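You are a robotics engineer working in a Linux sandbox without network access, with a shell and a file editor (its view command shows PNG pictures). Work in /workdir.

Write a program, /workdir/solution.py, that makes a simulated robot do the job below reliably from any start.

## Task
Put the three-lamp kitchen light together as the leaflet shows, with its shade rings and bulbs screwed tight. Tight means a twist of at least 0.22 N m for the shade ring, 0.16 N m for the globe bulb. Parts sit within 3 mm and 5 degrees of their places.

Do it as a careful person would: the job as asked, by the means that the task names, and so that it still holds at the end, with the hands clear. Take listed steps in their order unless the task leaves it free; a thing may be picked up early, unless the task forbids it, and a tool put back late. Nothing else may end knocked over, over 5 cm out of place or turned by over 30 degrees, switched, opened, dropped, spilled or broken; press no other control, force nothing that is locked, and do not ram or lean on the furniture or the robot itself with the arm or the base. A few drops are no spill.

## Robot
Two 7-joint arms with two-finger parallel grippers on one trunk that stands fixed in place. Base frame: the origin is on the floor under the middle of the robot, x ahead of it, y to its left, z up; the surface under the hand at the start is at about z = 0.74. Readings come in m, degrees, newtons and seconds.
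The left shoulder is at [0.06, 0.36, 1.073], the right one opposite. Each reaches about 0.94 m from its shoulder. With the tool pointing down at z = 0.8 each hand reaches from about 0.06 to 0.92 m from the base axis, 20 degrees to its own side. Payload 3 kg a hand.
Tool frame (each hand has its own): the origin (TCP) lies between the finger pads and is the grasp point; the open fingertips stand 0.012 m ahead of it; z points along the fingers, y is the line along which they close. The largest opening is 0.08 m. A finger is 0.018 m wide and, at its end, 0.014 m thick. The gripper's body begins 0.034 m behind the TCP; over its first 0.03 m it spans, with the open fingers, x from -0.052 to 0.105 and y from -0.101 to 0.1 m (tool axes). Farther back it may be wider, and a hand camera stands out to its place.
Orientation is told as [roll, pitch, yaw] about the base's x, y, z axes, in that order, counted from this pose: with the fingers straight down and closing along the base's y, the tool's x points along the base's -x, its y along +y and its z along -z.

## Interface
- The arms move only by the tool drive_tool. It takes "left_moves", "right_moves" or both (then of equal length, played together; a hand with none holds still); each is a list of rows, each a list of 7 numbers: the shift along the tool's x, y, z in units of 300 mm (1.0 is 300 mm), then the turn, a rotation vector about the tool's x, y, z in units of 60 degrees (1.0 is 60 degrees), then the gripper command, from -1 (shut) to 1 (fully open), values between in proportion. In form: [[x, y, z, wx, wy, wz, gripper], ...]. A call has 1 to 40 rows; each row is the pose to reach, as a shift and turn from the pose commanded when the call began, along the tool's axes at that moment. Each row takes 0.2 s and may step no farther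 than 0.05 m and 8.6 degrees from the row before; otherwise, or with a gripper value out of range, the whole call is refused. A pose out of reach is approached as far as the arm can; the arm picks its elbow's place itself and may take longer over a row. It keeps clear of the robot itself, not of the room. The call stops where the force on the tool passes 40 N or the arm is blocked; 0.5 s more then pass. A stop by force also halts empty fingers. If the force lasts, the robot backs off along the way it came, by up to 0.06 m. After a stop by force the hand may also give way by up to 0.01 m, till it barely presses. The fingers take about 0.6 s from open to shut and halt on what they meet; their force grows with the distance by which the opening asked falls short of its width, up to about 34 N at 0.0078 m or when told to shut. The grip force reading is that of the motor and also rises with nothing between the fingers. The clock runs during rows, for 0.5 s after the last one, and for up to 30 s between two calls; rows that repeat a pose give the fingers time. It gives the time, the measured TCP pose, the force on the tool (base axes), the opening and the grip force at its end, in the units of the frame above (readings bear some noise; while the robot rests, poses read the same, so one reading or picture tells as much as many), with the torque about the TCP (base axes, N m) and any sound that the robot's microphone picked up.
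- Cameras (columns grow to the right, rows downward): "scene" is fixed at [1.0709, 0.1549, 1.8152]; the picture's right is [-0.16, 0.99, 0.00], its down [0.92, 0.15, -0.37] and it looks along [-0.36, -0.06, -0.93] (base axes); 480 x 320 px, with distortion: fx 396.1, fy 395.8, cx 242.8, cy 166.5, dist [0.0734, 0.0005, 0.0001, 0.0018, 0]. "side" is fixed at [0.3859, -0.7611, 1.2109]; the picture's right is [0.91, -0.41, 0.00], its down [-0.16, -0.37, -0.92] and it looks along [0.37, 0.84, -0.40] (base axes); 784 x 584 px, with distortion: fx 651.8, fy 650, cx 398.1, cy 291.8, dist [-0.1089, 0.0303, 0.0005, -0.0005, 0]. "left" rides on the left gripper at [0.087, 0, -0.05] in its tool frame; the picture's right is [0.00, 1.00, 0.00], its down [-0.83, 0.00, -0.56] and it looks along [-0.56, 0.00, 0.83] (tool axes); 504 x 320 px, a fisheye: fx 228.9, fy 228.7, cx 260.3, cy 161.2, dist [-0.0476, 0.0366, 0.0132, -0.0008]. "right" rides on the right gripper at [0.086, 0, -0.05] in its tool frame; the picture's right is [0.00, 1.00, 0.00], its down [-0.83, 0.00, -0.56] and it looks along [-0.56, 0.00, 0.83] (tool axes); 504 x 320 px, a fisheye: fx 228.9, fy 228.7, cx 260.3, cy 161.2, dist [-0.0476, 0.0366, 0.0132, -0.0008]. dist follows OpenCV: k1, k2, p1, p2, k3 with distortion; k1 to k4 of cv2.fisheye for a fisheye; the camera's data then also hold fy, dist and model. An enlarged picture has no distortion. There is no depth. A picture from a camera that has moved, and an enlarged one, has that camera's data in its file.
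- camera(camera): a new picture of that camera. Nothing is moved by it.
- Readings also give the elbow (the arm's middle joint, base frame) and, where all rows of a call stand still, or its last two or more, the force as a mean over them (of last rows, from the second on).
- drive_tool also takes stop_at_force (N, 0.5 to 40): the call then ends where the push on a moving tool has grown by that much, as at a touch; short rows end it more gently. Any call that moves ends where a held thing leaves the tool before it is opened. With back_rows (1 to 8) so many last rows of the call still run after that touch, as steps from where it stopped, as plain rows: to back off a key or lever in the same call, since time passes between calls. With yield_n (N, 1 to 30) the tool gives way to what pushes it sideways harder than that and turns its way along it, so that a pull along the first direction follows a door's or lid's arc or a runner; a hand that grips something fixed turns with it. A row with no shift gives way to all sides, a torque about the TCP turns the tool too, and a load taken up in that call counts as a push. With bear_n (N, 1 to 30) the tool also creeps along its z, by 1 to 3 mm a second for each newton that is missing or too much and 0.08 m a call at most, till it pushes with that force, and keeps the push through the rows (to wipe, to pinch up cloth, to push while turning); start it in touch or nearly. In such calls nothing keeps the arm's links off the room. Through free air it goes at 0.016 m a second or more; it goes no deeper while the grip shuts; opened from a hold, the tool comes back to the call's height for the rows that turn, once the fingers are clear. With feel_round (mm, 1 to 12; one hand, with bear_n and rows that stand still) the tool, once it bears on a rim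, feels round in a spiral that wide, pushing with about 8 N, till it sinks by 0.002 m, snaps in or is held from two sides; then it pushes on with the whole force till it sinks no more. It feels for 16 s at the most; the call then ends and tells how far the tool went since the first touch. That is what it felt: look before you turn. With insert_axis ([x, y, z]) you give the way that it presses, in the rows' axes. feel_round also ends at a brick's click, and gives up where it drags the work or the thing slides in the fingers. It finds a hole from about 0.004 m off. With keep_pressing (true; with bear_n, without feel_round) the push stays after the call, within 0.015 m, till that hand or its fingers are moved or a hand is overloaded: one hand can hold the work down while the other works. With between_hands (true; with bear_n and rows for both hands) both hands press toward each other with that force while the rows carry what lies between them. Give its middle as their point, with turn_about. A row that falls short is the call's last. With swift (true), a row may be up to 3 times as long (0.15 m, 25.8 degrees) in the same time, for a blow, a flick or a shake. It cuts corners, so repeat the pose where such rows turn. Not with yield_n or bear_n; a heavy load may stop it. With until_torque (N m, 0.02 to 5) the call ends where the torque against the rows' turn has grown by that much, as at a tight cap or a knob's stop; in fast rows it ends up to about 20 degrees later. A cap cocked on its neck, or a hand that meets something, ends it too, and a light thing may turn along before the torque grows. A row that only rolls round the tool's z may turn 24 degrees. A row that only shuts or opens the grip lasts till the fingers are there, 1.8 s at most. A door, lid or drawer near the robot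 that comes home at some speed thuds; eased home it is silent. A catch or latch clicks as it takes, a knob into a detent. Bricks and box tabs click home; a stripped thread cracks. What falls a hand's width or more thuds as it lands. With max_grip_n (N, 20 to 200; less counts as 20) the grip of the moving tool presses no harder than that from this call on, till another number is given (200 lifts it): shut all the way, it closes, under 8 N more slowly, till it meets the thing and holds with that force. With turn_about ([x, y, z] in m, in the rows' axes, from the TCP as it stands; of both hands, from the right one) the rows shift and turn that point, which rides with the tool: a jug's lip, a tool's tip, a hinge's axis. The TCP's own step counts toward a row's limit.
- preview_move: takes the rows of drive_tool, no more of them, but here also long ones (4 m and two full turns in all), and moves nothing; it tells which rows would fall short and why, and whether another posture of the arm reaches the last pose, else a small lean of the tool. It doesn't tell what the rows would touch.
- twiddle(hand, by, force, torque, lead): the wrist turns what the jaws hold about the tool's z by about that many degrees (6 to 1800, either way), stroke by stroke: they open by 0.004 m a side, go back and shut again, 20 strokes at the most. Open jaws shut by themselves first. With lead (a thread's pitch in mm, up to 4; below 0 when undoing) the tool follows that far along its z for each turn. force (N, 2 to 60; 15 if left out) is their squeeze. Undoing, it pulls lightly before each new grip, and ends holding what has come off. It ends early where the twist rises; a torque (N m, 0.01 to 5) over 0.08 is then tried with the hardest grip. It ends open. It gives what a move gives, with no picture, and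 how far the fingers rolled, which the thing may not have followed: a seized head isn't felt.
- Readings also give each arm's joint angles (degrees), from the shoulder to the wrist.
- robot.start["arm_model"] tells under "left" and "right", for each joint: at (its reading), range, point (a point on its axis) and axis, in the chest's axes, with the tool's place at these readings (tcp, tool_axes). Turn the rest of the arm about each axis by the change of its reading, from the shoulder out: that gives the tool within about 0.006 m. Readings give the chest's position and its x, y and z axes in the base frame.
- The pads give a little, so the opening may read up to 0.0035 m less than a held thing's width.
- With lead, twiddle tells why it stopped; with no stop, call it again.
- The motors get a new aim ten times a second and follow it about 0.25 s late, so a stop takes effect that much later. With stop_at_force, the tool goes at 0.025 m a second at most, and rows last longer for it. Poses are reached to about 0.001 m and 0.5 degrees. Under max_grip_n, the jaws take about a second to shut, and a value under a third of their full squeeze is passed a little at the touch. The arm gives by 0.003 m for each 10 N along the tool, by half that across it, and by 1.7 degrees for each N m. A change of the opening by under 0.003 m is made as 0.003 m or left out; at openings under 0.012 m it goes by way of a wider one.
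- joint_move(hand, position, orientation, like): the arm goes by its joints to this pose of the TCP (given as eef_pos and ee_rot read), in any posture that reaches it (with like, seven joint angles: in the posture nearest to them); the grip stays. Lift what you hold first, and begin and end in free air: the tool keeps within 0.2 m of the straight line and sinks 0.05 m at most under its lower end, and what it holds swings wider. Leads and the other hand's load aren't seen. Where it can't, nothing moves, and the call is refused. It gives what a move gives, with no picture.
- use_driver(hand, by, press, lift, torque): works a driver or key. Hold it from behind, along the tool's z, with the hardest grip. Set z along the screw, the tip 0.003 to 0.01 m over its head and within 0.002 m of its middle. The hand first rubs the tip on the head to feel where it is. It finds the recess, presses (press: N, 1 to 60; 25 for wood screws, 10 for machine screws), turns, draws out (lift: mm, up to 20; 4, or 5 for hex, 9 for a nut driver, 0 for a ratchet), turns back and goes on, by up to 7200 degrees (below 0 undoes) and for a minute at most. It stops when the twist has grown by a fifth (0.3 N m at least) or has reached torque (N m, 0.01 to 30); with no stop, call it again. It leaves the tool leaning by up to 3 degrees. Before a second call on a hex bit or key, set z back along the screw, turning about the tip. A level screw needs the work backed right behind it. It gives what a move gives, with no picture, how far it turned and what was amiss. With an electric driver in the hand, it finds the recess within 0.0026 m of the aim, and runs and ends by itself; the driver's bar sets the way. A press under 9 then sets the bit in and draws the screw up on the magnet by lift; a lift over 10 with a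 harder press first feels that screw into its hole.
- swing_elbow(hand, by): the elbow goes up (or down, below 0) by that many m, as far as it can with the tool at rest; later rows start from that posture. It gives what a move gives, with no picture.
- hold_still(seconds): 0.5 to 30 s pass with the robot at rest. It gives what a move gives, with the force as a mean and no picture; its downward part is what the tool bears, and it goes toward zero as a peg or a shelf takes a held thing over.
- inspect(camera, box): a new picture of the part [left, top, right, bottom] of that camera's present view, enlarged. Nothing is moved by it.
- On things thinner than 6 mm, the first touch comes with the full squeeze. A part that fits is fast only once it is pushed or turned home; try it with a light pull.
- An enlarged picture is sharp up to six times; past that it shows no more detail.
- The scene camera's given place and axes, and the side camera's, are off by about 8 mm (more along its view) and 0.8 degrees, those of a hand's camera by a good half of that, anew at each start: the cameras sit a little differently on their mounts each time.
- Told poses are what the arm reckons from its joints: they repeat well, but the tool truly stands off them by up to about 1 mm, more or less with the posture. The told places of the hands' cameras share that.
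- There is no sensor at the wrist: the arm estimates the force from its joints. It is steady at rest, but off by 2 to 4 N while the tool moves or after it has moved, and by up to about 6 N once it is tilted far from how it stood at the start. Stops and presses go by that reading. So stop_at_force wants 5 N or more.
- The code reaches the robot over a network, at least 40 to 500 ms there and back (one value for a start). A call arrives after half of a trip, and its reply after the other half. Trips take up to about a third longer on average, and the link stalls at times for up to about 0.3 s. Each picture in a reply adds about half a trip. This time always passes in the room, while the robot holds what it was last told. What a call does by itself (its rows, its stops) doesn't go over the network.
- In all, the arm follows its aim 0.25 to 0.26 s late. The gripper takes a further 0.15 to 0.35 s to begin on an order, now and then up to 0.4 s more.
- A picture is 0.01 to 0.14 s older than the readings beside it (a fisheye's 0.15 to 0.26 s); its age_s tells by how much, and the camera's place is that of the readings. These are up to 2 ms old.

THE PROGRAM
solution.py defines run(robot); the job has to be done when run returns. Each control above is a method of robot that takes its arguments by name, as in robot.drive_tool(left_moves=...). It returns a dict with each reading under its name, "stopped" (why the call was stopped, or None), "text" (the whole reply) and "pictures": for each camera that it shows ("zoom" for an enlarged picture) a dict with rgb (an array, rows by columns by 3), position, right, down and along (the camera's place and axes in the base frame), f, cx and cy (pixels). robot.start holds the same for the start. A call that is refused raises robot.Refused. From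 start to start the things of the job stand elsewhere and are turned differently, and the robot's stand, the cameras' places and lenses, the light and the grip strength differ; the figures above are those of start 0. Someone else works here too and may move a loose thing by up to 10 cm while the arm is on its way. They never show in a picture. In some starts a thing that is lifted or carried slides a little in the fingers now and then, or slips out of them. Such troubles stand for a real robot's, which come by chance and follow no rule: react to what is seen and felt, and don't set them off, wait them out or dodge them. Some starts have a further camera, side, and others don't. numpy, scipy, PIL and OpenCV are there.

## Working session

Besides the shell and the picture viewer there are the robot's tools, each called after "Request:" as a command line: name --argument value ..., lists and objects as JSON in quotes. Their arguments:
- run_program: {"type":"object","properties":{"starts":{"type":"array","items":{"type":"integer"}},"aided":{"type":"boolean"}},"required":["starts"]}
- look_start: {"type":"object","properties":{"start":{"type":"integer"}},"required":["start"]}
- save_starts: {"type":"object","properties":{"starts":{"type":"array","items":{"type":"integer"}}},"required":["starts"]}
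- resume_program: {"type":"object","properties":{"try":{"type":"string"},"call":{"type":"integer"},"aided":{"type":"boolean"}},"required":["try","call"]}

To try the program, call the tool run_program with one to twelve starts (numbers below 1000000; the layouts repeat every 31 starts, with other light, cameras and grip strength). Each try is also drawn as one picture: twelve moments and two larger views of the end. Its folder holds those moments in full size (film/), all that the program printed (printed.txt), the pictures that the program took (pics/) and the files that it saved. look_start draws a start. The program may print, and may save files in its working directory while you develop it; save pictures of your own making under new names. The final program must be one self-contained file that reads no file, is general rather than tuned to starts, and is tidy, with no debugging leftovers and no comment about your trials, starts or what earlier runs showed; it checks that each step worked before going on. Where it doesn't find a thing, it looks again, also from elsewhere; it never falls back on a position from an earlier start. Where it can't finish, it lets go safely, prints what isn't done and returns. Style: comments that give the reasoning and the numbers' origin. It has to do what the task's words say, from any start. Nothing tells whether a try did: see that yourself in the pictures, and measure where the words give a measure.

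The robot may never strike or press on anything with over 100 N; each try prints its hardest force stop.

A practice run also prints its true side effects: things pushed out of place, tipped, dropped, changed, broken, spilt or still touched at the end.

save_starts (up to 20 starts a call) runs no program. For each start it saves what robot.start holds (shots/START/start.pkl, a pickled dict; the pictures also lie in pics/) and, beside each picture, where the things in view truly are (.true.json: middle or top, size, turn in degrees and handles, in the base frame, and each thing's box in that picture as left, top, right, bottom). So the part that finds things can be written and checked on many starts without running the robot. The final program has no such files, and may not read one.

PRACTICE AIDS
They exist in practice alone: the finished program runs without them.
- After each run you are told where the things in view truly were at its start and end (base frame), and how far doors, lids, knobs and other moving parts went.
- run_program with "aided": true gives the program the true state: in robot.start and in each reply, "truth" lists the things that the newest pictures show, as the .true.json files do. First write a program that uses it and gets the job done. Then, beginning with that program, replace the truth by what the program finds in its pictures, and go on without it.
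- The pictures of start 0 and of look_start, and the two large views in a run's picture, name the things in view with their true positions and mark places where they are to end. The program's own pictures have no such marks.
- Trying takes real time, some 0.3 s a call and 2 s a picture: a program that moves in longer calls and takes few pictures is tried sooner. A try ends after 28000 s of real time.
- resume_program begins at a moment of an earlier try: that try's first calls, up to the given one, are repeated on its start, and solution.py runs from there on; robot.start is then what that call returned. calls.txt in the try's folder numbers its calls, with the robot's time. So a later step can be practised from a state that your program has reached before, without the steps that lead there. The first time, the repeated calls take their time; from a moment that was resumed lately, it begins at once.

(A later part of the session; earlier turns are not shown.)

View /workdir/runs/015_start16/film.png

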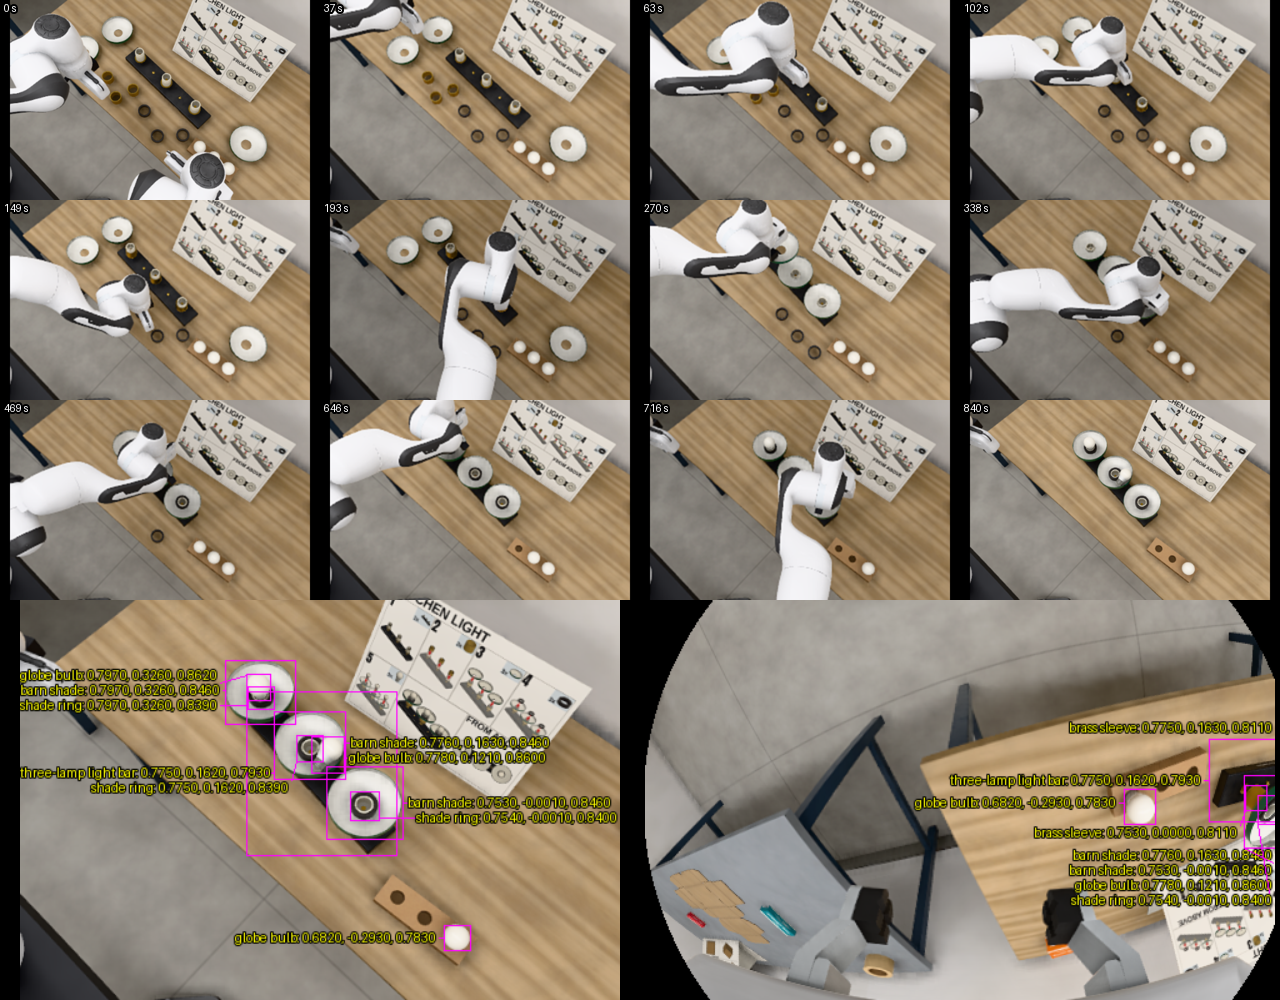

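```bash
cd /workdir && wc -l src/*.py && cat src/a_head.py src/b_see.py
```

```text
   42 src/a_head.py
  167 src/b_see.py
   82 src/c_find.py
  222 src/d_arm.py
  159 src/e_plan.py
  416 src/f_job.py
 1088 total
"""Assemble the three-lamp kitchen light: sleeves, shades, shade rings, bulbs."""
import itertools
from collections import namedtuple

import cv2
import numpy as np
from scipy.ndimage import gaussian_filter1d, maximum_filter
from scipy.optimize import least_squares
from scipy.spatial.transform import Rotation

X, Y, Z = np.eye(3)
MM = 0.001
TABLE = 0.74
SOCKET_TOP = TABLE + 0.105


def unit(v):
    return v / np.maximum(np.linalg.norm(v, axis=-1, keepdims=True), 1e-12)


def turn(vector):
    """Rotation matrix of a rotation vector in degrees."""
    return Rotation.from_rotvec(vector, degrees=True).as_matrix()


def spin_between(a, b):
    """The rotation vector, in degrees and in the axes of a, that turns a into b."""
    return Rotation.from_matrix(a.T @ b).as_rotvec(degrees=True)


def at(place, z):
    return np.array([place[0], place[1], z], float)


def apart(a, b):
    """Distance seen from above."""
    return np.linalg.norm(np.asarray(a)[..., :2] - np.asarray(b)[..., :2], axis=-1)


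def angle(a, b):
    return np.degrees(np.arccos(np.clip(a @ b, -1, 1)))


# ---------------------------------------------------------------- seeing

# All parts are turned about an axis. An outline is given in mm from the part's foot:
# circles as (radius, height, the way its end face looks, whether it is an outer edge),
# walls as (radius, height, radius, height), and a ball as (radius, height).
Shape = namedtuple("Shape", "circles walls ball")
SHAPES = {
    "socket": Shape([(15.4, 0, 1, False), (18.0, 0, 1, False)], [], None),
    "sleeve": Shape([(23.9, 35, 1, True), (21.1, 35, 1, False), (23.9, 0, -1, True), (21.1, 0, -1, False)],
                    [(23.9, 0, 23.9, 35)], None),
    "ring": Shape([(26.9, 16, 1, True), (21.0, 16, 1, False), (26.9, 0, -1, True), (21.0, 0, -1, False)],
                  [(26.9, 0, 26.9, 16)], None),
    "shade": Shape([(72.0, 34, 1, True), (70.6, 34, 1, False), (20.6, 2, 1, False)], [], None),
    "bulb": Shape([(13.0, 5, -1, True), (19.3, 39.3, 0, True)],
                  [(12.8, 6, 12.8, 22), (13.5, 25, 18.8, 39)], (23.5, 53.5)),
}


def outline(shape, foot, axis, eye):
    """Points on the edges of a part that face the eye, and for each a direction across the edge."""
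    height = (eye - foot) @ axis
    toward = unit(eye - foot - height * axis + 1e-9 * X)
    off, aside = (eye - foot) @ toward, np.cross(axis, toward)

    def radial(a):
        return np.outer(np.cos(a), toward) + np.outer(np.sin(a), aside)

    around = (np.arange(48) + 0.5) * np.pi / 24
    points, across = [], []
    for r, z, end, outer in shape.circles:
        out = radial(around)
        p = foot + (r * out + z * axis) * MM
        seen = (end * (height - z * MM) > 0) | (outer & (off * np.cos(around) > r * MM))
        points.append(p[seen])
        across.append(unit(np.cross(np.cross(axis, out), p - eye))[seen])
    for r0, z0, r1, z1 in shape.walls:
        slope = (r1 - r0) / (z1 - z0)
        cosine = (r0 * MM + slope * (height - z0 * MM)) / max(off, 1e-6)
        if abs(cosine) < 1:
            for out in radial(np.arccos(cosine) * np.array([1, -1])):
                t = np.linspace(0.1, 0.9, int((z1 - z0) / 3))[:, None]
                points.append(foot + ((r0 + t * (r1 - r0)) * out + (z0 + t * (z1 - z0)) * axis) * MM)
                across.append(np.tile(unit(out - slope * axis), (len(t), 1)))
    points, across = np.vstack(points), np.vstack(across)
    if shape.ball:
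        r, middle = shape.ball[0] * MM, foot + shape.ball[1] * MM * axis
        rays = unit(points - eye)
        hidden = ((np.linalg.norm(np.cross(middle - eye, rays), axis=1) < r)
                  & ((points - middle) @ unit(eye - middle) < 0))
        sine, sight = r / np.linalg.norm(eye - middle), unit(eye - middle)
        out = sine * sight + np.sqrt(1 - sine ** 2) * (
            np.outer(np.cos(around), np.cross(aside, sight)) + np.outer(np.sin(around), aside))
        out = out[out @ axis > -0.55]  # below that the neck begins
        points, across = np.vstack([points[~hidden], middle + r * out]), np.vstack([across[~hidden], out])
    return points, across


class View:
    """A picture together with the place and axes (right, down, along) of its camera."""

    def __init__(self, picture, eye=None, axes=None):
        self.lens = picture
        self.eye = np.array(picture["position"]) if eye is None else eye
        self.axes = np.array([picture[k] for k in ("right", "down", "along")]) if axes is None else axes
        # On a log scale, light and colour cast only add a constant; the 20 keeps grain in black low.
        self.log = cv2.GaussianBlur(np.log(picture["rgb"].astype(np.float32) + 20), (0, 0), 0.8)
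        self.slope = [cv2.Sobel(self.log, -1, *d, scale=1 / 8) for d in ((1, 0), (0, 1))]

    def project(self, points):
        x, y, z = np.moveaxis((points - self.eye) @ self.axes.T, -1, 0)
        lens = self.lens
        if lens.get("model") == "fisheye":
            r = np.hypot(x, y) + 1e-12
            t = np.minimum(np.arctan2(r, z), 1.5)
            gain = t * (1 + sum(k * t ** (2 * i + 2) for i, k in enumerate(lens["dist"]))) / r
            x, y = x * gain, y * gain
        else:
            x, y = x / np.maximum(z, 1e-3), y / np.maximum(z, 1e-3)
            if lens.get("model") == "radial":
                k1, k2, p1, p2, k3 = lens["dist"]
                rr = np.minimum(x * x + y * y, 2)
                gain = 1 + k1 * rr + k2 * rr ** 2 + k3 * rr ** 3
                x, y = (x * gain + 2 * p1 * x * y + p2 * (rr + 2 * x * x),
                        y * gain + 2 * p2 * x * y + p1 * (rr + 2 * y * y))
        return np.stack([lens["cx"] + lens["f"] * x, lens["cy"] + lens.get("fy", lens["f"]) * y], -1)

    @staticmethod
    def sample(image, pixels, outside=0):
        pixels = pixels.astype(np.float32)
        return cv2.remap(image, pixels[..., 0], pixels[..., 1], cv2.INTER_LINEAR, borderValue=(outside,) * 3)

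    def shows(self, pixels):
        return np.all((pixels > 2) & (pixels < np.array(self.log.shape[1::-1]) - 3), axis=-1)

    def edges(self, pixels, normals, reach):
        """Strength (0 to 1) of edges square to each normal, at whole pixel steps along it."""
        line = pixels[:, None] + normals[:, None] * np.arange(-reach, reach + 1)[:, None]
        gx, gy = (self.sample(s, line) for s in self.slope)
        nx, ny = normals.T[:, :, None, None]
        g = np.maximum(np.linalg.norm(gx * nx + gy * ny, axis=2) - np.linalg.norm(gx * ny - gy * nx, axis=2), 0)
        return g / (g + 0.04)


Fit = namedtuple("Fit", "foot axis support pixels")


def fit(view, kind, foot, axis=Z, shifts=(), turns=(), pivot=None):
    """Lay a part's outline on the edges of a picture.

    The part may shift by up to each of `shifts` (vectors, m) and turn about `pivot` by up to each of
    `turns` (rotation vectors, degrees). The whole range is searched before refining, since rims lie
    only 2 to 3 mm apart. `support` is the share of the outline that then lies on an edge.
    """
    foot, axis = np.array(foot, float), np.array(axis, float)
    pivot = foot if pivot is None else pivot
    shift = np.array([*shifts, *[0 * Z] * len(turns)], float)
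    spin = np.array([*[0 * Z] * len(shifts), *turns], float)
    total = np.zeros(len(shift))
    for span in (1, 0.4, 0, 0, 0):
        points, across = outline(SHAPES[kind], foot, axis, view.eye)
        pixels = view.project(points)
        inside = view.shows(pixels)
        if inside.mean() < 0.5:
            return Fit(foot, axis, 0.0, pixels[:0])
        points, across, pixels = points[inside], across[inside], pixels[inside]
        normals = view.project(points + MM * across) - pixels
        scale = np.linalg.norm(normals, axis=1)  # pixels per mm
        normals /= scale[:, None]
        motion = shift[:, None] + np.cross(np.radians(spin)[:, None], points - pivot)
        effect = (motion * across).sum(2) * scale / MM  # pixels across each edge, per freedom
        if span:
            size = span * np.sqrt((effect ** 2).mean(1))
            step = 1.0
            while np.prod(2 * np.round(size / step) + 1) > 12000:
                step *= 1.15
            tries = np.array(list(itertools.product(
                *[np.linspace(-span, span, 2 * n + 1) if n else [0] for n in np.round(size / step).astype(int)])))
            reach = int(min(span * np.abs(effect).sum(0).max(), 150)) + 3
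            strength = gaussian_filter1d(view.edges(pixels, normals, reach), step / 2, axis=1)
            index = np.clip(np.rint(tries @ effect) + reach, 0, 2 * reach).astype(int)
            score = strength[np.arange(len(points)), index].mean(1) - 0.01 * ((tries + total) ** 2).sum(1)
            move = tries[score.argmax()]
        else:
            strength = view.edges(pixels, normals, 4)
            rows, k = np.arange(len(points)), strength[:, 1:-1].argmax(1) + 1
            before, peak, after = (strength[rows, k + d] for d in (-1, 0, 1))
            found = (peak > 0.3) & (peak >= before) & (peak >= after)
            offset = k - 4 + np.clip(0.5 * (after - before) / np.maximum(2 * peak - before - after, 1e-6), -1, 1)
            slack = np.maximum(0.25 * scale, 0.6)  # the parts are made of flat facets, 0.2 mm off round
            weight = found * peak / (1 + (offset / slack) ** 2) / slack ** 2
            move = np.linalg.solve((effect * weight) @ effect.T + np.eye(len(shift)),
                                   (effect * weight) @ offset - total)
        total += move
        rotation = turn(move @ spin)
        foot, axis = pivot + rotation @ (foot - pivot) + move @ shift, rotation @ axis
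    good = found & (np.abs(offset - move @ effect) < 1.5 * slack)
    return Fit(foot, axis, good.mean(), (pixels + normals * offset[:, None])[good])


def search(view, kind, foot, doubt, depth=0.0):
    """Fit an upright part whose place is known to `doubt`, and its range from the camera to `depth`."""
    steps = np.arange(-int(doubt / 0.0125), int(doubt / 0.0125) + 1) * 0.012
    shifts = [min(doubt, 0.01) * X, min(doubt, 0.01) * Y] + [depth * unit(view.eye - foot)] * (depth > 0)
    return max((fit(view, kind, foot + [dx, dy, 0], shifts=shifts) for dx in steps for dy in steps),
               key=lambda result: result.support)
```

```bash
cd /workdir && cat src/c_find.py src/d_arm.py
```

```text
CELL = 0.002  # of the map of the table; it covers all that the arms reach
GRID = np.stack(np.meshgrid(np.arange(0.48, 1.04, CELL), np.arange(-0.62, 0.72, CELL), indexing="ij"), -1)

# What colour a part shows in level bands round its axis: (colour, height, radii, weight), in mm.
BANDS = {
    "sleeve": [("brass", 35, 10, 23, 0.6), ("brass", 2, 17, 23, 0.4), ("brass", 17, 40, 50, -1)],
    "ring": [("dark", 16, 20, 27, 0.6), ("dark", 1, 20, 27, 0.4), ("dark", 8, 37, 46, -1), ("dark", 8, 0, 7, -0.1)],
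    "shade": [("white", 34, 45, 70, 1), ("white", 2, 0, 17, -0.3), ("white", 34, 76, 90, -0.7)],
    "bulb": [("white", 53, 0, 22, 1), ("white", 53, 28, 38, -0.7)],
}


def ramp(value, low, high):
    return np.clip((value - low) / (high - low), 0, 1)


class Map:
    """A wide picture, sorted into colours and laid flat at any height.

    Colours are taken against the wood, which fills most of the view, so that the light drops out.
    Against it brass has 0.5 less blue on the log scale, white 0.35 more, and black is 1.0 darker.
    """

    def __init__(self, view):
        self.view, self.pixels = view, {}
        table = view.sample(view.log, self.level(TABLE), np.nan)[(GRID[..., 0] > 0.58) & (GRID[..., 0] < 0.9)]
        change = view.log - np.nanmedian(table, axis=0)
        light, blue = change.mean(2), change[..., 2] - change[..., 0]
        brass = ramp(-blue, 0.15, 0.35)
        self.colours = {
            "brass": brass,
            "dark": ramp(-light, 0.3, 0.7) * (1 - brass),
            "white": ramp(blue, 0.1, 0.25) * ramp(light, -0.3, 0),
            "wood": ramp(-np.abs(blue), -0.22, -0.12) * ramp(light, -0.7, -0.5),
        }

    def level(self, z):
        if z not in self.pixels:
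            self.pixels[z] = self.view.project(np.dstack([GRID, np.full(GRID.shape[:2], z)]))
        return self.pixels[z]

    def flat(self, colour, z):
        return self.view.sample(self.colours[colour], self.level(z))

    def parts(self, kind, z):
        """Upright parts with their foot at height z, as (rank, foot); steep views rank higher."""
        radius = np.hypot(*np.mgrid[-45:46, -45:46]) * CELL / MM
        score = 0
        for colour, height, inner, outer, weight in BANDS[kind]:
            band = ((radius >= inner) & (radius <= outer)).astype(np.float32)
            score = score + weight * cv2.filter2D(self.flat(colour, z + height * MM), -1, band / band.sum())
        score = cv2.GaussianBlur(score, (0, 0), 1)
        found = []
        for cell in map(tuple, np.argwhere((score == maximum_filter(score, 21)) & (score > 0.55))):
            foot = at(GRID[cell], z)
            slant = angle(unit(self.view.eye - foot), Z)
            if slant < 55:  # flatter views smear the parts into each other
                found.append((score[cell] - slant / 300, foot))
        return found

    def front(self):
        """The x of the table's near edge."""
        wood = self.flat("wood", TABLE)[:, np.abs(GRID[0, :, 1] - self.view.eye[1]) < 0.2]
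        return GRID[np.argmax(wood.mean(1) > 0.6), 0, 0]

    def bar(self):
        """Middle and direction of the bar: a dark field of 460 x 80 mm, 22 mm high."""
        dark = self.flat("dark", TABLE + 0.022)
        rows, columns = dark.shape
        best = (0, None, None)
        for degrees in range(-90, 90, 2):
            warp = cv2.getRotationMatrix2D((columns / 2, rows / 2), degrees, 1)
            warp[1, 2] += (columns - rows) / 2
            turned = cv2.warpAffine(dark, warp, (columns, columns))
            score = 2.2 * cv2.blur(turned, (231, 41)) - 1.2 * cv2.blur(turned, (251, 61))
            _, peak, _, place = cv2.minMaxLoc(score)
            if peak > best[0]:
                column, row = cv2.invertAffineTransform(warp) @ [*place, 1]
                best = (peak, GRID[0, 0] + CELL * np.array([row, column]), turn(-degrees * Z) @ Y)
        return best[1:] if best[0] > 0.6 else None


# ---------------------------------------------------------------- moving

Pose = namedtuple("Pose", "position rotation")
DOWN = np.diag([-1.0, 1.0, -1.0])  # the tool's axes at roll, pitch and yaw 0
REACH = 0.79  # level distance from the shoulder with the tool upright; the arm is straight at 0.805
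TRAVEL = 0.94  # the fingertips clear a standing bulb, and what they hold clears sockets and shades
OVERVIEW = 1.06
TOUCH = 7  # N; the force reading is up to 4 N off in motion


class Setback(Exception):
    """A step did not work; it may be tried again after a new look."""


class Arm:
    """One arm with its gripper and its camera."""

    def __init__(self, robot, side, readings):
        self.robot, self.side, self.readings = robot, side, readings
        model = robot.start["arm_model"][side]
        self.shoulder = np.array(readings["chest position"]) + np.array(readings["chest axes"]).T @ model["point"][0]
        self.outward = np.sign(self.shoulder[1])
        # The wrist joint turns the hand against the arm's heading; 20 degrees are kept off its stops.
        self.wrist_sign = -np.sign(np.dot(model["axis"][6], model["tool_axes"][2]))
        self.wrist_range = np.sort(self.wrist_sign * np.array(model["range"][6])) + [20, -20]
        self.lens = robot.start["pictures"][side]
        self.mount = self.rotation.T @ (self.lens["position"] - self.position)
        self.mount_axes = np.array([self.lens[k] for k in ("right", "down", "along")]) @ self.rotation
        self.mount_turn = np.zeros(3)
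        self.calibrated = False
        self.grip = 1.0
        self.aim = Pose(self.position, self.rotation)  # the commanded pose, from which rows count
        self.origin = None  # where it took what it holds

    def reading(self, name):
        return np.array(self.readings[f"{self.side}_{name}"])

    @property
    def position(self):
        return self.reading("eef_pos")

    @property
    def rotation(self):
        return Rotation.from_euler("xyz", self.reading("ee_rot"), degrees=True).as_matrix() @ DOWN

    @property
    def width(self):
        return float(self.reading("gripper_width"))

    @property
    def wrist(self):
        return self.wrist_sign * self.reading("joint angles")[6]

    def heading(self, place):
        return np.degrees(np.arctan2(place[1] - self.shoulder[1], place[0] - self.shoulder[0]))

    def distance(self, place):
        return apart(place, self.shoulder)

    def reaches(self, pose):
        """The wrist lies 0.21 m behind the TCP and can get 0.807 m from the shoulder."""
        return np.linalg.norm(pose.position - 0.21 * pose.rotation[:, 2] - self.shoulder) < 0.802

    def wrists(self):
        """The turns of the wrist to choose a hold from."""
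        return np.arange(self.wrist_range[0] + 15, self.wrist_range[1] - 5, 6)

    def within_reach(self, place):
        excess = max(self.distance(place) - REACH, 0)
        return place - excess * unit(at(place - self.shoulder, 0))

    def upright(self, place, wrist=0):
        """The pose with the tool straight down at a place and the wrist turned by that much."""
        return Pose(place, turn((self.heading(place) + wrist) * Z) @ DOWN)

    def levelled(self):
        """The tool's axes with any lean taken out."""
        return turn(np.degrees(np.cross(-self.aim.rotation[:, 2], Z))) @ self.aim.rotation

    def drive(self, rows, **options):
        """Play rows of (shift in m, turn in degrees) along the tool's axes; tells why they stopped."""
        moves = [[*map(float, shift / 0.3), *map(float, spin / 60), float(self.grip)] for shift, spin in rows]
        reply = self.robot.drive_tool(**{f"{self.side}_moves": moves}, **options)
        self.readings.update(reply)
        # The arm stops up to 1 mm from its aim, anew each time, so readings only pull the reckoning part way.
        shift, spin = rows[-1]
        position, rotation = self.aim.position + self.aim.rotation @ shift, self.aim.rotation @ turn(spin)
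        slip, twist = self.position - position, spin_between(rotation, self.rotation)
        gain = 1 if reply["stopped"] or np.linalg.norm(slip) > 0.003 or np.linalg.norm(twist) > 2 else 0.35
        self.aim = Pose(position + gain * slip, rotation @ turn(gain * twist))
        return reply["stopped"]

    def follow(self, poses, speed=0.045, **options):
        """Straight lines through the poses, eased at both ends of each; speed is in m a row."""
        last, path = self.aim, []
        for pose in poses:
            shift, spin = pose.position - last.position, spin_between(last.rotation, pose.rotation)
            size = max(np.linalg.norm(shift) / speed, np.linalg.norm(spin) / (speed * 175))
            if size > 0.05:
                k = np.arange(int(size + 0.7) + 3)
                steps = np.minimum(1, (1 + np.minimum(k, k[::-1])) / 3)
                path += [Pose(last.position + t * shift, last.rotation @ turn(t * spin))
                         for t in np.cumsum(steps) / steps.sum()]
                last = pose
        path.append(poses[-1])
        for first in range(0, len(path), 40):
            base = self.aim
            stopped = self.drive([(base.rotation.T @ (p.position - base.position), spin_between(base.rotation, p.rotation))
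                                  for p in path[first:first + 40]], **options)
            if stopped:
                return stopped
        return None

    def go(self, *poses, within=0.003):
        """Move through free air and make sure of the arrival."""
        goal = poses[-1]
        for _ in range(3):
            error = np.linalg.norm(self.position - goal.position)
            if len(poses) == 1 and error < within and np.linalg.norm(spin_between(self.rotation, goal.rotation)) < 1:
                return
            stopped = self.follow(poses)
            if stopped:
                raise Setback(f"the {self.side} arm was stopped: {stopped}")
            if np.linalg.norm(self.reading("force")) > 1.5 * TOUCH:
                raise Setback(f"the {self.side} hand has met something")
            poses = [goal]
        if np.linalg.norm(self.position - goal.position) > max(within, 0.004):
            raise Setback(f"the {self.side} arm does not get to its aim")

    def touch(self, pose):
        """Move slowly until the pose or a touch; tells how much of the way was left."""
        self.follow([pose], stop_at_force=TOUCH)
        return np.linalg.norm(self.position - pose.position)

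    def roll(self, degrees, sink=0.0, step=23.5, rest=1, **options):
        """Turn the hand about its axis, clockwise from above, and advance it along the axis."""
        count = int(abs(degrees) / step) + 1
        return self.drive([(sink * t * Z, degrees * t * Z) for t in [*np.arange(1, count + 1) / count, *[1] * rest]],
                          **options)

    def travel(self, pose, height=TRAVEL, **options):
        """Up, across and down to a pose, the way round that the wrist joint allows."""
        yaw = np.degrees(np.arctan2(-pose.rotation[1, 0], -pose.rotation[0, 0]))
        middle = self.wrist_range.mean()
        swing = (yaw - self.heading(pose.position) - middle + 180) % 360 - 180 + middle - self.wrist
        poses = []
        if apart(pose.position, self.position) > 0.003 or abs(swing) > 5:
            poses.append(Pose(at(self.aim.position, max(height, self.aim.position[2])), self.aim.rotation))
            if abs(swing) > 80:
                self.go(poses.pop())
                self.roll(-swing, rest=0)
            poses.append(Pose(at(pose.position, max(height, pose.position[2])), pose.rotation))
        self.go(*poses, pose, **options)

    def open(self, width):
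        self.grip, self.origin = min(width / 0.04 - 1, 1), None
        self.drive([(0 * Z, 0 * Z)])

    def shut(self, force):
        self.grip = -1
        self.drive([(0 * Z, 0 * Z)], max_grip_n=force)

    def park(self):
        """Out of the other arm's way and clear of the table."""
        self.travel(self.upright(np.array([0.47, 0.5 * self.outward, 1.05])), within=0.015)

    def look(self, point=None, radius=None):
        """The camera's whole view, or an enlargement of that radius round a point."""
        rotation = self.rotation
        eye, correction = self.position + rotation @ self.mount, turn(rotation @ self.mount_turn)
        if point is None:
            picture = self.robot.camera(camera=self.side)["pictures"][self.side]
        else:
            whole = View(self.lens, eye, self.mount_axes @ rotation.T @ correction.T)
            half = np.clip(self.lens["f"] * np.arctan2(radius, np.linalg.norm(point - eye)), 42, 135)
            size = np.array(self.lens["rgb"].shape[1::-1])
            middle = np.clip(whole.project(point), half, size - half)
            box = [int(v) for v in (*(middle - half), *(middle + half))]
            picture = self.robot.inspect(camera=self.side, box=box)["pictures"]["zoom"]
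        return View(picture, eye, np.array([picture[k] for k in ("right", "down", "along")]) @ correction.T)

    def calibrate(self, socket):
        """Find how the camera really sits on the hand: seen from all round, a socket must stay put.

        The told mount is some 7 mm off, and a sleeve has 1 mm of play.
        """
        sightings = []
        for wrist, ahead, aside, above in [(0, 0, 0, 0.09), (-70, 0, 0, 0.045), (-70, -0.03, 0, 0.14),
                                           (0, 0, 0.06, 0.06), (0, -0.03, -0.06, 0.05),
                                           (70, 0, 0, 0.045), (70, 0.04, 0, 0.13)]:
            rotation = self.upright(socket, wrist).rotation
            place = self.within_reach(socket + above * Z - rotation @ [ahead, aside, 0])
            self.travel(Pose(place, rotation), height=SOCKET_TOP + 0.04 if sightings else TRAVEL)
            doubt = 0.024 if sightings else 0.036
            view = self.look(socket, 0.022 + doubt)
            result = search(view, "socket", socket, doubt, depth=0.012)
            if result.support > 0.6:
                sightings.append((result.foot - view.eye, view.eye, self.rotation))
                if len(sightings) == 1:
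                    ray = result.foot - view.eye
                    socket = at(result.foot - 0.5 * ray * (result.foot[2] - socket[2]) / ray[2], socket[2])
            elif not sightings:
                break
        if len(sightings) < 5:
            raise Setback(f"the {self.side} camera did not see the socket")

        def misses(x):
            out = [x[3:6] / 5]  # the mount's turn is known to be small
            for ray, eye, rotation in sightings:
                miss = eye + rotation @ x[:3] * MM + turn(rotation @ x[3:6]) @ ray - socket - [*x[6:] * MM, 0]
                out.append((miss - 0.7 * unit(ray) * (miss @ unit(ray))) / MM)  # range is the weaker measure
            return np.concatenate(out)

        solved = least_squares(misses, np.zeros(8), loss="soft_l1", f_scale=0.3)
        solved = least_squares(misses, solved.x, loss="cauchy", f_scale=0.5)
        if np.sum(np.linalg.norm(solved.fun.reshape(-1, 3)[1:], axis=1) < 0.9) < 5:
            raise Setback(f"the {self.side} camera's views of the socket disagree")
        self.mount = self.mount + solved.x[:3] * MM
        self.mount_turn = self.mount_turn + solved.x[3:6]
        self.calibrated = True
```

```bash
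cd /workdir && cat src/e_plan.py
```

```text
# ---------------------------------------------------------------- the things on the table

SOCKET_PITCH = 0.165
LEFT, MIDDLE, RIGHT = range(3)

# Sizes in m. grasp: the TCP above the foot; width: the opening read when it is held; gape: the opening
# to come down round it; seat: its foot against the socket's top when it is put on; lean: how many
# degrees the hand may lean in order to reach it.
Part = namedtuple("Part", "radius height grasp width gape seat lean")
PARTS = {
    "sleeve": Part(0.024, 0.035, 0.026, 0.047, 0.064, -0.051, 7),
    "shade": Part(0.0725, 0.034, 0.035, 0.0022, 0.02, -0.016, 25),  # by its rim; any deeper and a finger tips it
    "ring": Part(0.027, 0.016, 0.015, 0.0525, 0.068, -0.003, 5),  # the fingertips are 3 mm off the table
    "bulb": Part(0.0235, 0.077, 0.0535, 0.0468, 0.062, -0.011, 12),  # at the globe's equator
    "socket": Part(0.02, 0.0, -0.025, 0.039, 0.06, 0.0, 15),  # the bar's handle; its "foot" is its top
}
Held = namedtuple("Held", "kind foot axis")  # in the tool's axes
BULB_IN_CARD = TABLE + 0.004


class Thing:
    """A part that lies loose."""

    def __init__(self, kind, foot, axis=Z):
        self.kind, self.foot, self.axis = kind, foot, axis

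    def column(self):
        part = PARTS[self.kind]
        return [*self.foot[:2], part.radius, self.foot[2] + part.height]


def sockets_of(middle, direction):
    return np.array([at(middle[:2] + k * SOCKET_PITCH * direction[:2], SOCKET_TOP) for k in (1, 0, -1)])


def bar_columns(sockets, shades=()):
    """The bar, 460 x 80 x 22 mm, as upright cylinders (x, y, radius, top), with shades on the given sockets."""
    middle, along = sockets[MIDDLE, :2], unit(sockets[LEFT] - sockets[RIGHT])[:2]
    across = np.array([-along[1], along[0]])
    columns = [[*(middle + s * along), 0.043, TABLE + 0.022] for s in np.linspace(-0.19, 0.19, 13)]
    columns += [[*(middle + s * along + t * across), 0.017, TABLE + 0.022] for s in (-0.218, 0.218) for t in (-0.028, 0.028)]
    columns += [[*socket[:2], 0.025, SOCKET_TOP] for socket in sockets]
    return columns + [[*sockets[k, :2], PARTS["shade"].radius, SOCKET_TOP + 0.018] for k in shades]


def hand_points(gape):
    """Points on the lower faces of the hand, in the tool's axes."""
    # From x, to x, half the width and z of: fingertips, finger roots, body, camera, and the last two farther back.
    faces = [(-0.01, 0.01, gape / 2 + 0.015, 0.012), (-0.012, 0.012, gape / 2 + 0.03, -0.012),
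             (-0.032, 0.032, 0.101, -0.034), (-0.052, 0.105, 0.04, -0.034),
             (-0.032, 0.032, 0.101, -0.08), (-0.052, 0.105, 0.04, -0.08)]
    return np.array([[x, y, z] for x0, x1, half, z in faces for x in np.linspace(x0, x1, int((x1 - x0) / 0.015) + 2)
                     for y in np.linspace(-half, half, int(half / 0.0075) + 2)])


Choice = namedtuple("Choice", "cost room pose")


def choose(arm, kind, foot, options, columns):
    """The best of some (cost, pose) at a part: within reach, and with room to come straight down."""
    hand, best = hand_points(PARTS[kind].gape), Choice(np.inf, -np.inf, None)
    columns = np.array([c for c in columns if 0.01 < apart(c, foot) < 0.3] + [[0, 0, 0, 0]])
    for cost, pose in sorted(options, key=lambda option: option[0]):
        if cost < best.cost and arm.reaches(pose):
            points = pose.position + hand @ pose.rotation.T
            gaps = apart(points[:, None], columns) - columns[:, 2]
            room = np.min(gaps[points[:, 2:] < columns[:, 3] + 0.004], initial=0.02)  # 20 mm are plenty
            cost += (0.02 - room) / 0.005 + max(0.008 - room, 0) / MM  # the survey errs by 3 mm
            if cost < best.cost and room > 0 and points[:, 2].min() > TABLE + MM:
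                best = Choice(cost, room, pose)
    return best


def awkward(arm, kind, wrist):
    """A shade is best held by the rim next to the shoulder, all else with the wrist straight."""
    return abs(wrist + (arm.outward * 90 if kind == "shade" else 0)) / 60


def taking(arm, kind, foot, columns, pitches=(0,)):
    """How to grip a standing part. The hand leans only to reach it, or by one of `pitches` to get at it."""
    part, options = PARTS[kind], []
    for wrist, pitch in itertools.product(arm.wrists(), pitches):
        rotation = arm.upright(foot, wrist).rotation
        place = foot + part.grasp * Z - (arm.outward * part.radius if kind == "shade" else 0) * rotation[:, 1]
        place[2] += 0.009 * np.sin(np.radians(abs(pitch)))  # a fingertip's corner comes that much lower
        lean = np.degrees(max(arm.distance(place) - REACH, 0) / 0.19)
        rotation = turn(lean * unit(np.cross(place - arm.shoulder, Z))) @ rotation @ turn(pitch * Y)
        if lean < part.lean:
            options.append((0.3 * (lean + abs(pitch)) + awkward(arm, kind, wrist), Pose(place, rotation)))
    return choose(arm, kind, foot, options, columns)


def righted(rotation, held, foot):
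    """The hand's pose, near that level rotation, for the held part to stand upright at a place."""
    axis = rotation @ held.axis
    if angle(axis, Z) > 1.5:  # less is within the error of a fit
        rotation = turn(angle(axis, Z) * unit(np.cross(axis, Z))) @ rotation
    return Pose(foot - rotation @ held.foot, rotation)


def placing(arm, held, foot, columns):
    """How to set the held part upright at a place."""
    options = [(awkward(arm, held.kind, wrist), righted(arm.upright(foot, wrist).rotation, held, foot))
               for wrist in arm.wrists()]
    return choose(arm, held.kind, foot, options, columns)


def lookup(table_map, places):
    cells = np.clip(np.rint((places[..., :2] - GRID[0, 0]) / CELL).astype(int), 0, np.array(table_map.shape) - 1)
    return table_map[cells[..., 0], cells[..., 1]]


def swept_gaps(points, sockets, options):
    """The least distance of each point from the bar while it moves to each of the optional places."""
    steps = [sockets + t * (options - sockets) for t in np.linspace(0.2, 1, 9)]
    return np.min([gap_to_bar(points, s[:, MIDDLE], unit(s[:, LEFT] - s[:, RIGHT])) for s in steps], axis=0)


def gap_to_bar(points, middles, directions):
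    """Level distance of each point from the bar's edge, for each of its poses."""
    offset = points[:, :2] - middles[:, None, :2]
    along = (offset * directions[:, None, :2]).sum(2)
    across = offset[..., 0] * directions[:, None, 1] - offset[..., 1] * directions[:, None, 0]
    return np.hypot(np.maximum(np.abs(along) - 0.23, 0), np.maximum(np.abs(across) - 0.04, 0))


def plan_bar(sockets, loose, fixtures, strange, shoulders):
    """Where to set the bar so that the left hand reaches all sockets and the right hand the right one.

    Screwing needs an upright hand, which rarely reaches the right socket as the bar lies, and the bulbs
    can only get to the left hand by way of a socket that both reach. Sleeves and rings in the way can be
    set aside, at a cost; shades and the bulbs' card must be missed.
    """
    middle, direction = sockets[MIDDLE], unit(sockets[LEFT] - sockets[RIGHT])
    x, y, swing = (a.ravel() for a in np.meshgrid(np.arange(0.66, 0.82, 0.005), np.arange(-0.14, 0.14, 0.005),
                                                  np.arange(-24, 25, 3)))
    directions = Rotation.from_rotvec(np.outer(swing, Z), degrees=True).apply(direction)
    options = (np.c_[x, y, np.full(len(x), SOCKET_TOP)][:, None]
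               + SOCKET_PITCH * np.arange(2, -1, -1)[:, None] * directions[:, None])
    reached = np.maximum(apart(options, shoulders[0]).max(1), apart(options[:, RIGHT], shoulders[1])) < REACH - 0.004
    options, swing = options[reached], swing[reached]
    columns = np.array([thing.column() for thing in loose] + fixtures)
    gaps = swept_gaps(columns, sockets, options) - columns[:, 2]
    nearest = apart(columns[None, :, None], options[:, None]).min(2)
    cost = 8 * apart(options[:, MIDDLE], middle) + 0.01 * np.abs(swing) - 8 * options[:, MIDDLE, 0]
    for k, kind in enumerate([thing.kind for thing in loose] + ["card"] * len(fixtures)):
        if kind == "sleeve":
            cost += (gaps[:, k] < 0.012) | (nearest[:, k] < 0.088)
        elif kind == "ring":
            cost += 0.5 * (gaps[:, k] < 0.012) + 0.7 * (nearest[:, k] < 0.135)
        else:
            cost += 20 * ramp(-gaps[:, k], -0.015, 0) + 100 * (gaps[:, k] < 0.004)
            if kind == "bulb":  # the back of the hand has to pass the shade on the right socket
                cost += 10 * ramp(-nearest[:, k], -0.14, -0.12)
    for end in (LEFT, MIDDLE, RIGHT):  # the turning hand needs 0.11 m round a socket
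        cost += 10 * ramp(-lookup(strange, options[:, end]), -0.11, -0.07)
    return options[cost.argmin()]
```

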